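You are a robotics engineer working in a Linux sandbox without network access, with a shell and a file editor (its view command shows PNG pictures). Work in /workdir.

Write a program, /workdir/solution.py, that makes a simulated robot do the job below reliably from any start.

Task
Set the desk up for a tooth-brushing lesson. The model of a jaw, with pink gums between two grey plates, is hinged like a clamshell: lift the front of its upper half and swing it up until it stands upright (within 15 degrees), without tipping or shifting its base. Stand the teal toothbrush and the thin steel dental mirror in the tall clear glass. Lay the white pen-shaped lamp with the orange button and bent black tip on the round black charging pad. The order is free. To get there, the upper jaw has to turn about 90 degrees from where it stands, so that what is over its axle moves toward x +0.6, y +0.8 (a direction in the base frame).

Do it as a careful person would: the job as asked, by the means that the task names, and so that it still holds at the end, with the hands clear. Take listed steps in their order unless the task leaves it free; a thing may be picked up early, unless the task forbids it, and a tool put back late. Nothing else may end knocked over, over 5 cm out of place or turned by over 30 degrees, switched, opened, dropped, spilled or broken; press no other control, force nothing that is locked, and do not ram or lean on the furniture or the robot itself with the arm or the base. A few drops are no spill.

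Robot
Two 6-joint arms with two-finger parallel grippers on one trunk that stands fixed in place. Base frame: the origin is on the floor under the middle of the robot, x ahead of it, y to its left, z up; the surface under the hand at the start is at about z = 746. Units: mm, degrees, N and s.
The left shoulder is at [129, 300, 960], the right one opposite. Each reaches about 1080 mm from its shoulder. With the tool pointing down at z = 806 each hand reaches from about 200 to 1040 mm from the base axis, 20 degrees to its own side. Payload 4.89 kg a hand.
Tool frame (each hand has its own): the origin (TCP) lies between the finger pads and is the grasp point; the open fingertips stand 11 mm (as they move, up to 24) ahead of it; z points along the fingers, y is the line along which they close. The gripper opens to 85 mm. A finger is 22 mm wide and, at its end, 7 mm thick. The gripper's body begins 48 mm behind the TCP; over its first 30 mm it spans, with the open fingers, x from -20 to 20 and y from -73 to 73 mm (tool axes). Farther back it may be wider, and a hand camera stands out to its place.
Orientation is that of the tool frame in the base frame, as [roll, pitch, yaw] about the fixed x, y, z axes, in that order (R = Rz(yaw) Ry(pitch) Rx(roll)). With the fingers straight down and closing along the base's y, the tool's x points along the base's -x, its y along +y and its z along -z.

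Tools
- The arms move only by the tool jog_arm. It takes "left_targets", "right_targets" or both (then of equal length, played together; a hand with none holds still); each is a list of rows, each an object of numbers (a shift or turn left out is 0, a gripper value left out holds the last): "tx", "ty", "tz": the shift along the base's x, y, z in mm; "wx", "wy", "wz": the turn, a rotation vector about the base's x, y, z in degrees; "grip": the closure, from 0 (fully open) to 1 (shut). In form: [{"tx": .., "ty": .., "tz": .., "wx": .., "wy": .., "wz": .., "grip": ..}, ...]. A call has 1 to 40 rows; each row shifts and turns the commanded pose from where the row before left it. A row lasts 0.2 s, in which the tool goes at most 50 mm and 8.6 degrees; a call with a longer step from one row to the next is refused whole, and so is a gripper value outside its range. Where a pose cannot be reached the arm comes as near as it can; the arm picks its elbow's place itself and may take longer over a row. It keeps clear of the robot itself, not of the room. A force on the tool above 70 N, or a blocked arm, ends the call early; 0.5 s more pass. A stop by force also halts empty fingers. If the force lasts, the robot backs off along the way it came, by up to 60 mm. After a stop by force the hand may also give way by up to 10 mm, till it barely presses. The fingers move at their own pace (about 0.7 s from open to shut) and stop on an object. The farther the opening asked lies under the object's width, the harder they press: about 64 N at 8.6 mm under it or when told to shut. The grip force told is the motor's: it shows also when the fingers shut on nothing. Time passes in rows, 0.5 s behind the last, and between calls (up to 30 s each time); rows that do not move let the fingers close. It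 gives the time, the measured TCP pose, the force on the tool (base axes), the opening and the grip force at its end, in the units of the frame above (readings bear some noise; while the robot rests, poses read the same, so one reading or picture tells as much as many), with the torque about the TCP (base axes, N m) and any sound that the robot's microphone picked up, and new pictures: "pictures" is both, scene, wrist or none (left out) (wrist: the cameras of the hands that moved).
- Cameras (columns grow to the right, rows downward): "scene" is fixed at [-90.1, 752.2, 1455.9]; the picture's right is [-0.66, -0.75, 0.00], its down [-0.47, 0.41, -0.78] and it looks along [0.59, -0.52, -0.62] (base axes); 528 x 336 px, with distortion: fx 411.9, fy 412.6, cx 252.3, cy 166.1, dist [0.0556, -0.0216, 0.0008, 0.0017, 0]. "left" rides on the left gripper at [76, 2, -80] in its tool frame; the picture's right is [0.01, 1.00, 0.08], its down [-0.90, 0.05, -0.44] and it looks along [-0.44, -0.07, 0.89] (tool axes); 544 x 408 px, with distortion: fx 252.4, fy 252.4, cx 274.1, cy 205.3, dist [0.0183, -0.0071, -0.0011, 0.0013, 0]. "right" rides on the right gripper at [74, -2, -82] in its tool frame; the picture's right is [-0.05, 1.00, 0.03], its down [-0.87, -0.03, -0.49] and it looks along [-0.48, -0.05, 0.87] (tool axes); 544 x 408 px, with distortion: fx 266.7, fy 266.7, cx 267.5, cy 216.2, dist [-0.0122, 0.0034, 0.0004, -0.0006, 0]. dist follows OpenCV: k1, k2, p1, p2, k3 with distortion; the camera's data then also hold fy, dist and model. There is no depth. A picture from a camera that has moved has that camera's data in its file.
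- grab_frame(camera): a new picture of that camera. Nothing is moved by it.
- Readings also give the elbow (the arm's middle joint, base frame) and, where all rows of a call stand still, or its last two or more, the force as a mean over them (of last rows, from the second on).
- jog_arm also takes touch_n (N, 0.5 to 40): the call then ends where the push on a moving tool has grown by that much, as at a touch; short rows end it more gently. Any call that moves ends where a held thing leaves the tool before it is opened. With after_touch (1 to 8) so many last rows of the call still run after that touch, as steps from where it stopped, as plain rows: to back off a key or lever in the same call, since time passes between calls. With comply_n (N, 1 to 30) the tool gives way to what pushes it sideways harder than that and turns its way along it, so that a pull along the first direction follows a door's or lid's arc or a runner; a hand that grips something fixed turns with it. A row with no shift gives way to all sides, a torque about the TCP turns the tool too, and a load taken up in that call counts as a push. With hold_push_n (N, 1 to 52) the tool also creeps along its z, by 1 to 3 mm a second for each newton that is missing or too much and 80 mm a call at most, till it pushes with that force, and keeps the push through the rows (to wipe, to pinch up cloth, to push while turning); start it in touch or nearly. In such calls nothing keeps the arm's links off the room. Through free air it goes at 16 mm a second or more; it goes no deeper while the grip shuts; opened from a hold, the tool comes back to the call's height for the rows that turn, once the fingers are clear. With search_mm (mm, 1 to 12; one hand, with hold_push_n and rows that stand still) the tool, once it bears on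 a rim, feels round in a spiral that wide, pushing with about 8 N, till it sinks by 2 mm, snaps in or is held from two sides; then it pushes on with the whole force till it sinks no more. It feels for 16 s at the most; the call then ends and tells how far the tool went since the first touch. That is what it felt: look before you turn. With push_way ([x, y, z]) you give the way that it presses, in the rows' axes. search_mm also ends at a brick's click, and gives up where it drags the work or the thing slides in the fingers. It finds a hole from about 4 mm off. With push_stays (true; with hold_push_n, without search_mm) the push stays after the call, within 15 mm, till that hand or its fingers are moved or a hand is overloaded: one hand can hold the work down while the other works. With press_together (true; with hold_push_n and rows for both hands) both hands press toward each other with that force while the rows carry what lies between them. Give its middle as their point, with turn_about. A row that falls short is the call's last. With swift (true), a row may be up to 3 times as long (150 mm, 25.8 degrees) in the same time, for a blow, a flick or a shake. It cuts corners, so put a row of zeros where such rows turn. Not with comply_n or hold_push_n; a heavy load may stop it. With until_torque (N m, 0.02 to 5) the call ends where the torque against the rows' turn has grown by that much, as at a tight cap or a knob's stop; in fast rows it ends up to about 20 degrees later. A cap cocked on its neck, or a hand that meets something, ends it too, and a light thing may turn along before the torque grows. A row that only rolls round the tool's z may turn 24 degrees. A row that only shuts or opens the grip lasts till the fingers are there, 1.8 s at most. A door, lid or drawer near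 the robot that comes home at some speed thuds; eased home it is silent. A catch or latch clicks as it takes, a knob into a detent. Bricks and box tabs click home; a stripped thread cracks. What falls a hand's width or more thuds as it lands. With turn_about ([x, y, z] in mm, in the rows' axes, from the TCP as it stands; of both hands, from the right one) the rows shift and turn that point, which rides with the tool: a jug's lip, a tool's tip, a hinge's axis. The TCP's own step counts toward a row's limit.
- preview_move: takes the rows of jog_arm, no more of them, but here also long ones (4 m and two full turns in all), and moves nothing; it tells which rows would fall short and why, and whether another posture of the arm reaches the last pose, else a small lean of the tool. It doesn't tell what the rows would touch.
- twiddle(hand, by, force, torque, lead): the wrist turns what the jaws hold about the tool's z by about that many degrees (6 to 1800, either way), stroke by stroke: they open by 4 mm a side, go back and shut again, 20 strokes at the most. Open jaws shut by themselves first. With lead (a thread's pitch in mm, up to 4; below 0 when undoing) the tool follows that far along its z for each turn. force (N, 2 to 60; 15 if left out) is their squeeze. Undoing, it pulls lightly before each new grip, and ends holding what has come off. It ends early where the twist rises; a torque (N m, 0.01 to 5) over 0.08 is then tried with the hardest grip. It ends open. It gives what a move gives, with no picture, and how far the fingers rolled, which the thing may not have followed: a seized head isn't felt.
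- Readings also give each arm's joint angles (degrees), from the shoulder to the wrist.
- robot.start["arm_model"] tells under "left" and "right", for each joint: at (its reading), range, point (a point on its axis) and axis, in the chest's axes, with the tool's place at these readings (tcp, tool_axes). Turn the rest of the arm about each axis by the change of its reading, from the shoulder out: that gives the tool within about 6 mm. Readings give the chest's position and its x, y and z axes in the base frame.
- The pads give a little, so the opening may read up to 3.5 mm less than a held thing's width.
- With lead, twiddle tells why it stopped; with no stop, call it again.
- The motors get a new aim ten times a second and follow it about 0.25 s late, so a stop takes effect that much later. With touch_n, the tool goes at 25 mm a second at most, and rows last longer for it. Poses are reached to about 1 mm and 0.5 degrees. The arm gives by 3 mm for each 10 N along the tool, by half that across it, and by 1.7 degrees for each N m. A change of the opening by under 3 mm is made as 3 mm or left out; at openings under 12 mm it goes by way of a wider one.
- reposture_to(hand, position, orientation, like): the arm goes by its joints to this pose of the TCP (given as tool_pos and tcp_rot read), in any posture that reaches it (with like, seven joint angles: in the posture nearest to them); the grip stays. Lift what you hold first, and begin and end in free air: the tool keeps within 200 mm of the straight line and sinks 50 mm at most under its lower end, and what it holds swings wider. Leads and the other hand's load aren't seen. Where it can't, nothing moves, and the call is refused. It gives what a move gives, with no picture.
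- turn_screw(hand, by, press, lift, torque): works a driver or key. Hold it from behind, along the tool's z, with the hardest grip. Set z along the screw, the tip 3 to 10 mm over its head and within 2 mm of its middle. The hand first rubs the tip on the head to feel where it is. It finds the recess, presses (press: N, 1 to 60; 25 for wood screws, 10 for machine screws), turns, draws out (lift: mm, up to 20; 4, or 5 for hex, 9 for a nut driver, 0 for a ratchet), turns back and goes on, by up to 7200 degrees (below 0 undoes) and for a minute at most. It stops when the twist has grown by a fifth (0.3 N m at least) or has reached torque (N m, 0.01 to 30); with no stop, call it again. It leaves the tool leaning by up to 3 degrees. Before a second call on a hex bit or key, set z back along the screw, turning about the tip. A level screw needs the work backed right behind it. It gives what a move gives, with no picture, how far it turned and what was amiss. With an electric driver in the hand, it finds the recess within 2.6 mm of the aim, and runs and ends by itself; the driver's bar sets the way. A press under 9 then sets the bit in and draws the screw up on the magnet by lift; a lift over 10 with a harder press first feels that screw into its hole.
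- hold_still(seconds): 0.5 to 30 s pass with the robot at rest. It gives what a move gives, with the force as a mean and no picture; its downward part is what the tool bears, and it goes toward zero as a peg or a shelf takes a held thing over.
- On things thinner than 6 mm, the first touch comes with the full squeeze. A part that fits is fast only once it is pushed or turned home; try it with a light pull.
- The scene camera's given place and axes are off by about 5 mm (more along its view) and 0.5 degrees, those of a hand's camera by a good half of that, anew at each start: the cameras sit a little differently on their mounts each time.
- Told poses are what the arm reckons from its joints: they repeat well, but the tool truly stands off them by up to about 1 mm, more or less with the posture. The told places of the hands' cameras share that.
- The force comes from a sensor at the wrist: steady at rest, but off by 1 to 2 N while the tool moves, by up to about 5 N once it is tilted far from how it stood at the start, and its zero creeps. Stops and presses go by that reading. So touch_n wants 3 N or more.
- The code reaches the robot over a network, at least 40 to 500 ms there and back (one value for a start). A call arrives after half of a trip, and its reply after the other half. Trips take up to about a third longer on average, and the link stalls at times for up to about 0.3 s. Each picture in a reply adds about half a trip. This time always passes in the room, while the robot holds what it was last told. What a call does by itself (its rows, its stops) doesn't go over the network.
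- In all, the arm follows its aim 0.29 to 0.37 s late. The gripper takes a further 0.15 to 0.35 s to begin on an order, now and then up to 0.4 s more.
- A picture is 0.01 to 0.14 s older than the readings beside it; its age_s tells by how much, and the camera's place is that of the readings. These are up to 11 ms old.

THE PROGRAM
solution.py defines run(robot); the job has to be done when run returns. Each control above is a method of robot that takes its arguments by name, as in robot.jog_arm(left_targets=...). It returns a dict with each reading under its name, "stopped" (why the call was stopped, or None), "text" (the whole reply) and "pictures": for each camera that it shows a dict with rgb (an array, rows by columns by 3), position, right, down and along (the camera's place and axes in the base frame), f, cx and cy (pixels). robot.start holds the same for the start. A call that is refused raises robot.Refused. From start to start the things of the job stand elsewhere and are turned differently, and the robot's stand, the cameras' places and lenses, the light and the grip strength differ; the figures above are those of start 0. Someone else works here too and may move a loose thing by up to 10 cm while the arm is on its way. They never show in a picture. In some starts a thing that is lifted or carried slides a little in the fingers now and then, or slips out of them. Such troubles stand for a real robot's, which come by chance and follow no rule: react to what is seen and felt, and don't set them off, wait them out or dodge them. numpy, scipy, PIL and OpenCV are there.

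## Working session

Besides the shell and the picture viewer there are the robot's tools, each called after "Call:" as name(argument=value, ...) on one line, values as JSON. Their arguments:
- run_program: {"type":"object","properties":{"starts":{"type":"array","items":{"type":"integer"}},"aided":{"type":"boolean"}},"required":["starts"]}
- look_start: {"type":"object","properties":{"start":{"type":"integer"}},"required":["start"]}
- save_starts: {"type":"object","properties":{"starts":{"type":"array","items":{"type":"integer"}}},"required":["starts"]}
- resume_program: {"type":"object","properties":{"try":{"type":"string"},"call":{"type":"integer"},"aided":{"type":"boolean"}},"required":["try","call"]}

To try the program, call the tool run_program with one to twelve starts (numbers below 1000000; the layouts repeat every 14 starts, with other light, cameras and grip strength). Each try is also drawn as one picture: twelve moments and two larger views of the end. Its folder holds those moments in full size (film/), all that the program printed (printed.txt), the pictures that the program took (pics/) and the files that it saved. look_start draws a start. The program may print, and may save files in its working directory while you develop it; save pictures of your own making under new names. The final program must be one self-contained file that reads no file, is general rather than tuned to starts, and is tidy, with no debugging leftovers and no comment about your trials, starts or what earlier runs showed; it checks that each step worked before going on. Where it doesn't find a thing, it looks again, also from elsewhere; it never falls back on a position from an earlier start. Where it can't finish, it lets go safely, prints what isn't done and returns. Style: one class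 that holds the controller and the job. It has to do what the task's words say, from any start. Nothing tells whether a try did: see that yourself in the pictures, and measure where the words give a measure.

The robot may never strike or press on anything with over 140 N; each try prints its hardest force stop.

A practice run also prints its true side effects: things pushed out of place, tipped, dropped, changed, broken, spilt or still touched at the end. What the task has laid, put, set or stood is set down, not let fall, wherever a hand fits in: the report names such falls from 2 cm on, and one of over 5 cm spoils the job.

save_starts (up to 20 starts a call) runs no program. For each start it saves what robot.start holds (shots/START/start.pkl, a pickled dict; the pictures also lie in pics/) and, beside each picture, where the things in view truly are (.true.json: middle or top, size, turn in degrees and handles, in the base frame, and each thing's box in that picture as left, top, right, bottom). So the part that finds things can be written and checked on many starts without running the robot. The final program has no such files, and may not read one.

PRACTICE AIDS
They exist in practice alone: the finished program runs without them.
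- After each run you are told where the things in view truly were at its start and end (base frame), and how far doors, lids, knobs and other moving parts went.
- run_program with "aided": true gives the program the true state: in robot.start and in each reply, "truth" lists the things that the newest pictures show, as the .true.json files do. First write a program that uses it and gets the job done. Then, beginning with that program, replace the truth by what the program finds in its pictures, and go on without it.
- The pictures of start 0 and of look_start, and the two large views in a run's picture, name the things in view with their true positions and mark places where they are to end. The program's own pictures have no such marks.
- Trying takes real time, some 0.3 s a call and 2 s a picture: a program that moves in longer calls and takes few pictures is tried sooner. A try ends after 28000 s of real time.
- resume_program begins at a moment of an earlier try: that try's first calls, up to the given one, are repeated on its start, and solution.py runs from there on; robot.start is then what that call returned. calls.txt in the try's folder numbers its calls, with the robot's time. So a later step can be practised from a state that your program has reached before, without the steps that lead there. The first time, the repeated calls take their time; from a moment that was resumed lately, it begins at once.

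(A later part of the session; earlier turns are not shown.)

```bash
cd /workdir && cmp solution.py dev/solution_032.py && echo identical && python -m py_compile solution.py && echo compiles && wc -l solution.py && grep -nE "^class |^def |^import |^from " solution.py && grep -nE "open\(|truth|pickle|imwrite|np\.load|np\.save" solution.py
```

```text
identical
compiles
1531 solution.py
8:from itertools import combinations, product
9:from types import SimpleNamespace as Record
11:import cv2
12:import numpy as np
13:from scipy import fft, ndimage, optimize
14:from scipy.spatial.transform import Rotation
78:def unit(v):
82:def both_signs(*values):
86:def shift(x=0.0, y=0.0, z=0.0):
92:def turn(axis, degrees):
98:def frame(origin, z, x):
107:def flat_pose(x, y, z, yaw):
111:def yaw_of(pose):
115:def inverse(pose):
119:def carry(poses, points):
124:def steps_of(path):
130:def rows_of(path):
134:def gap_between(start, goal):
139:def straight(start, goal, mm=25.0, degrees=5.0):
152:def posture(arm, poses):
176:def sweep(arm, start, goal, mm, degrees):
196:def gripper_balls(opening):
208:def rod_balls(name, pose):
215:def arm_balls(arm, poses, tool_balls):
230:def least_gaps(one, other):
236:def block(pose, low, high, rounding=0.0):
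242:def blocks_of(name, pose, jaw_angle, in_glass):
262:def distance_to(obstacle, points):
280:def line(start, end, count, kind, bulge=0.0, side=0):
286:def tube(start, end, radii, count, kind):
291:def ring(middle, radii, count, kind, bulge=0.0, side=0, degrees=(0, 360)):
298:def plate(x_range, half_width, z, spacing, kind, bulge=0.0, side=0):
305:def butt(x, half_width, count, kind, bulge):
310:def appearance(level, tint, enough, *parts):
382:def camera_pose(picture):
388:def make_view(camera, picture, correction, robot_balls):
409:def project(view, points):
414:def on_level(pose, lens, pixels, height):
420:def sample(image, pixels):
424:def edge_field(colour, tint):
434:def edge_weights(inward, outline):
440:def agreement(views, name, poses, blur=0.0):
466:def displaced(pose, changes, pivot):
474:def fit(views, name, pose, reach, step, pivot=None):
500:def level_grid(origin, low, high, pitch):
506:def peaks_of(scores, width, count):
512:def search_upright(views, name, origin, low, high, count):
521:def search_flat(views, name, origin, low, high, pitch, yaws, count):
551:def settle(views, name, pose):
556:def settle_aslant(views, name, pose):
561:def loose_look(name):
566:def find(views, name, origin, low, high, vacant):
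593:def lamp_roll(views, pose):
599:def find_capsules(views, desk):
612:def wood_grain(view, grid):
624:def grain_matches(first, second, slack):
647:def calibrate(views, desk):
680:def desk_frame(views, pad):
687:def find_pad(views, height):
696:class Lesson:
1530:def run(robot):
```

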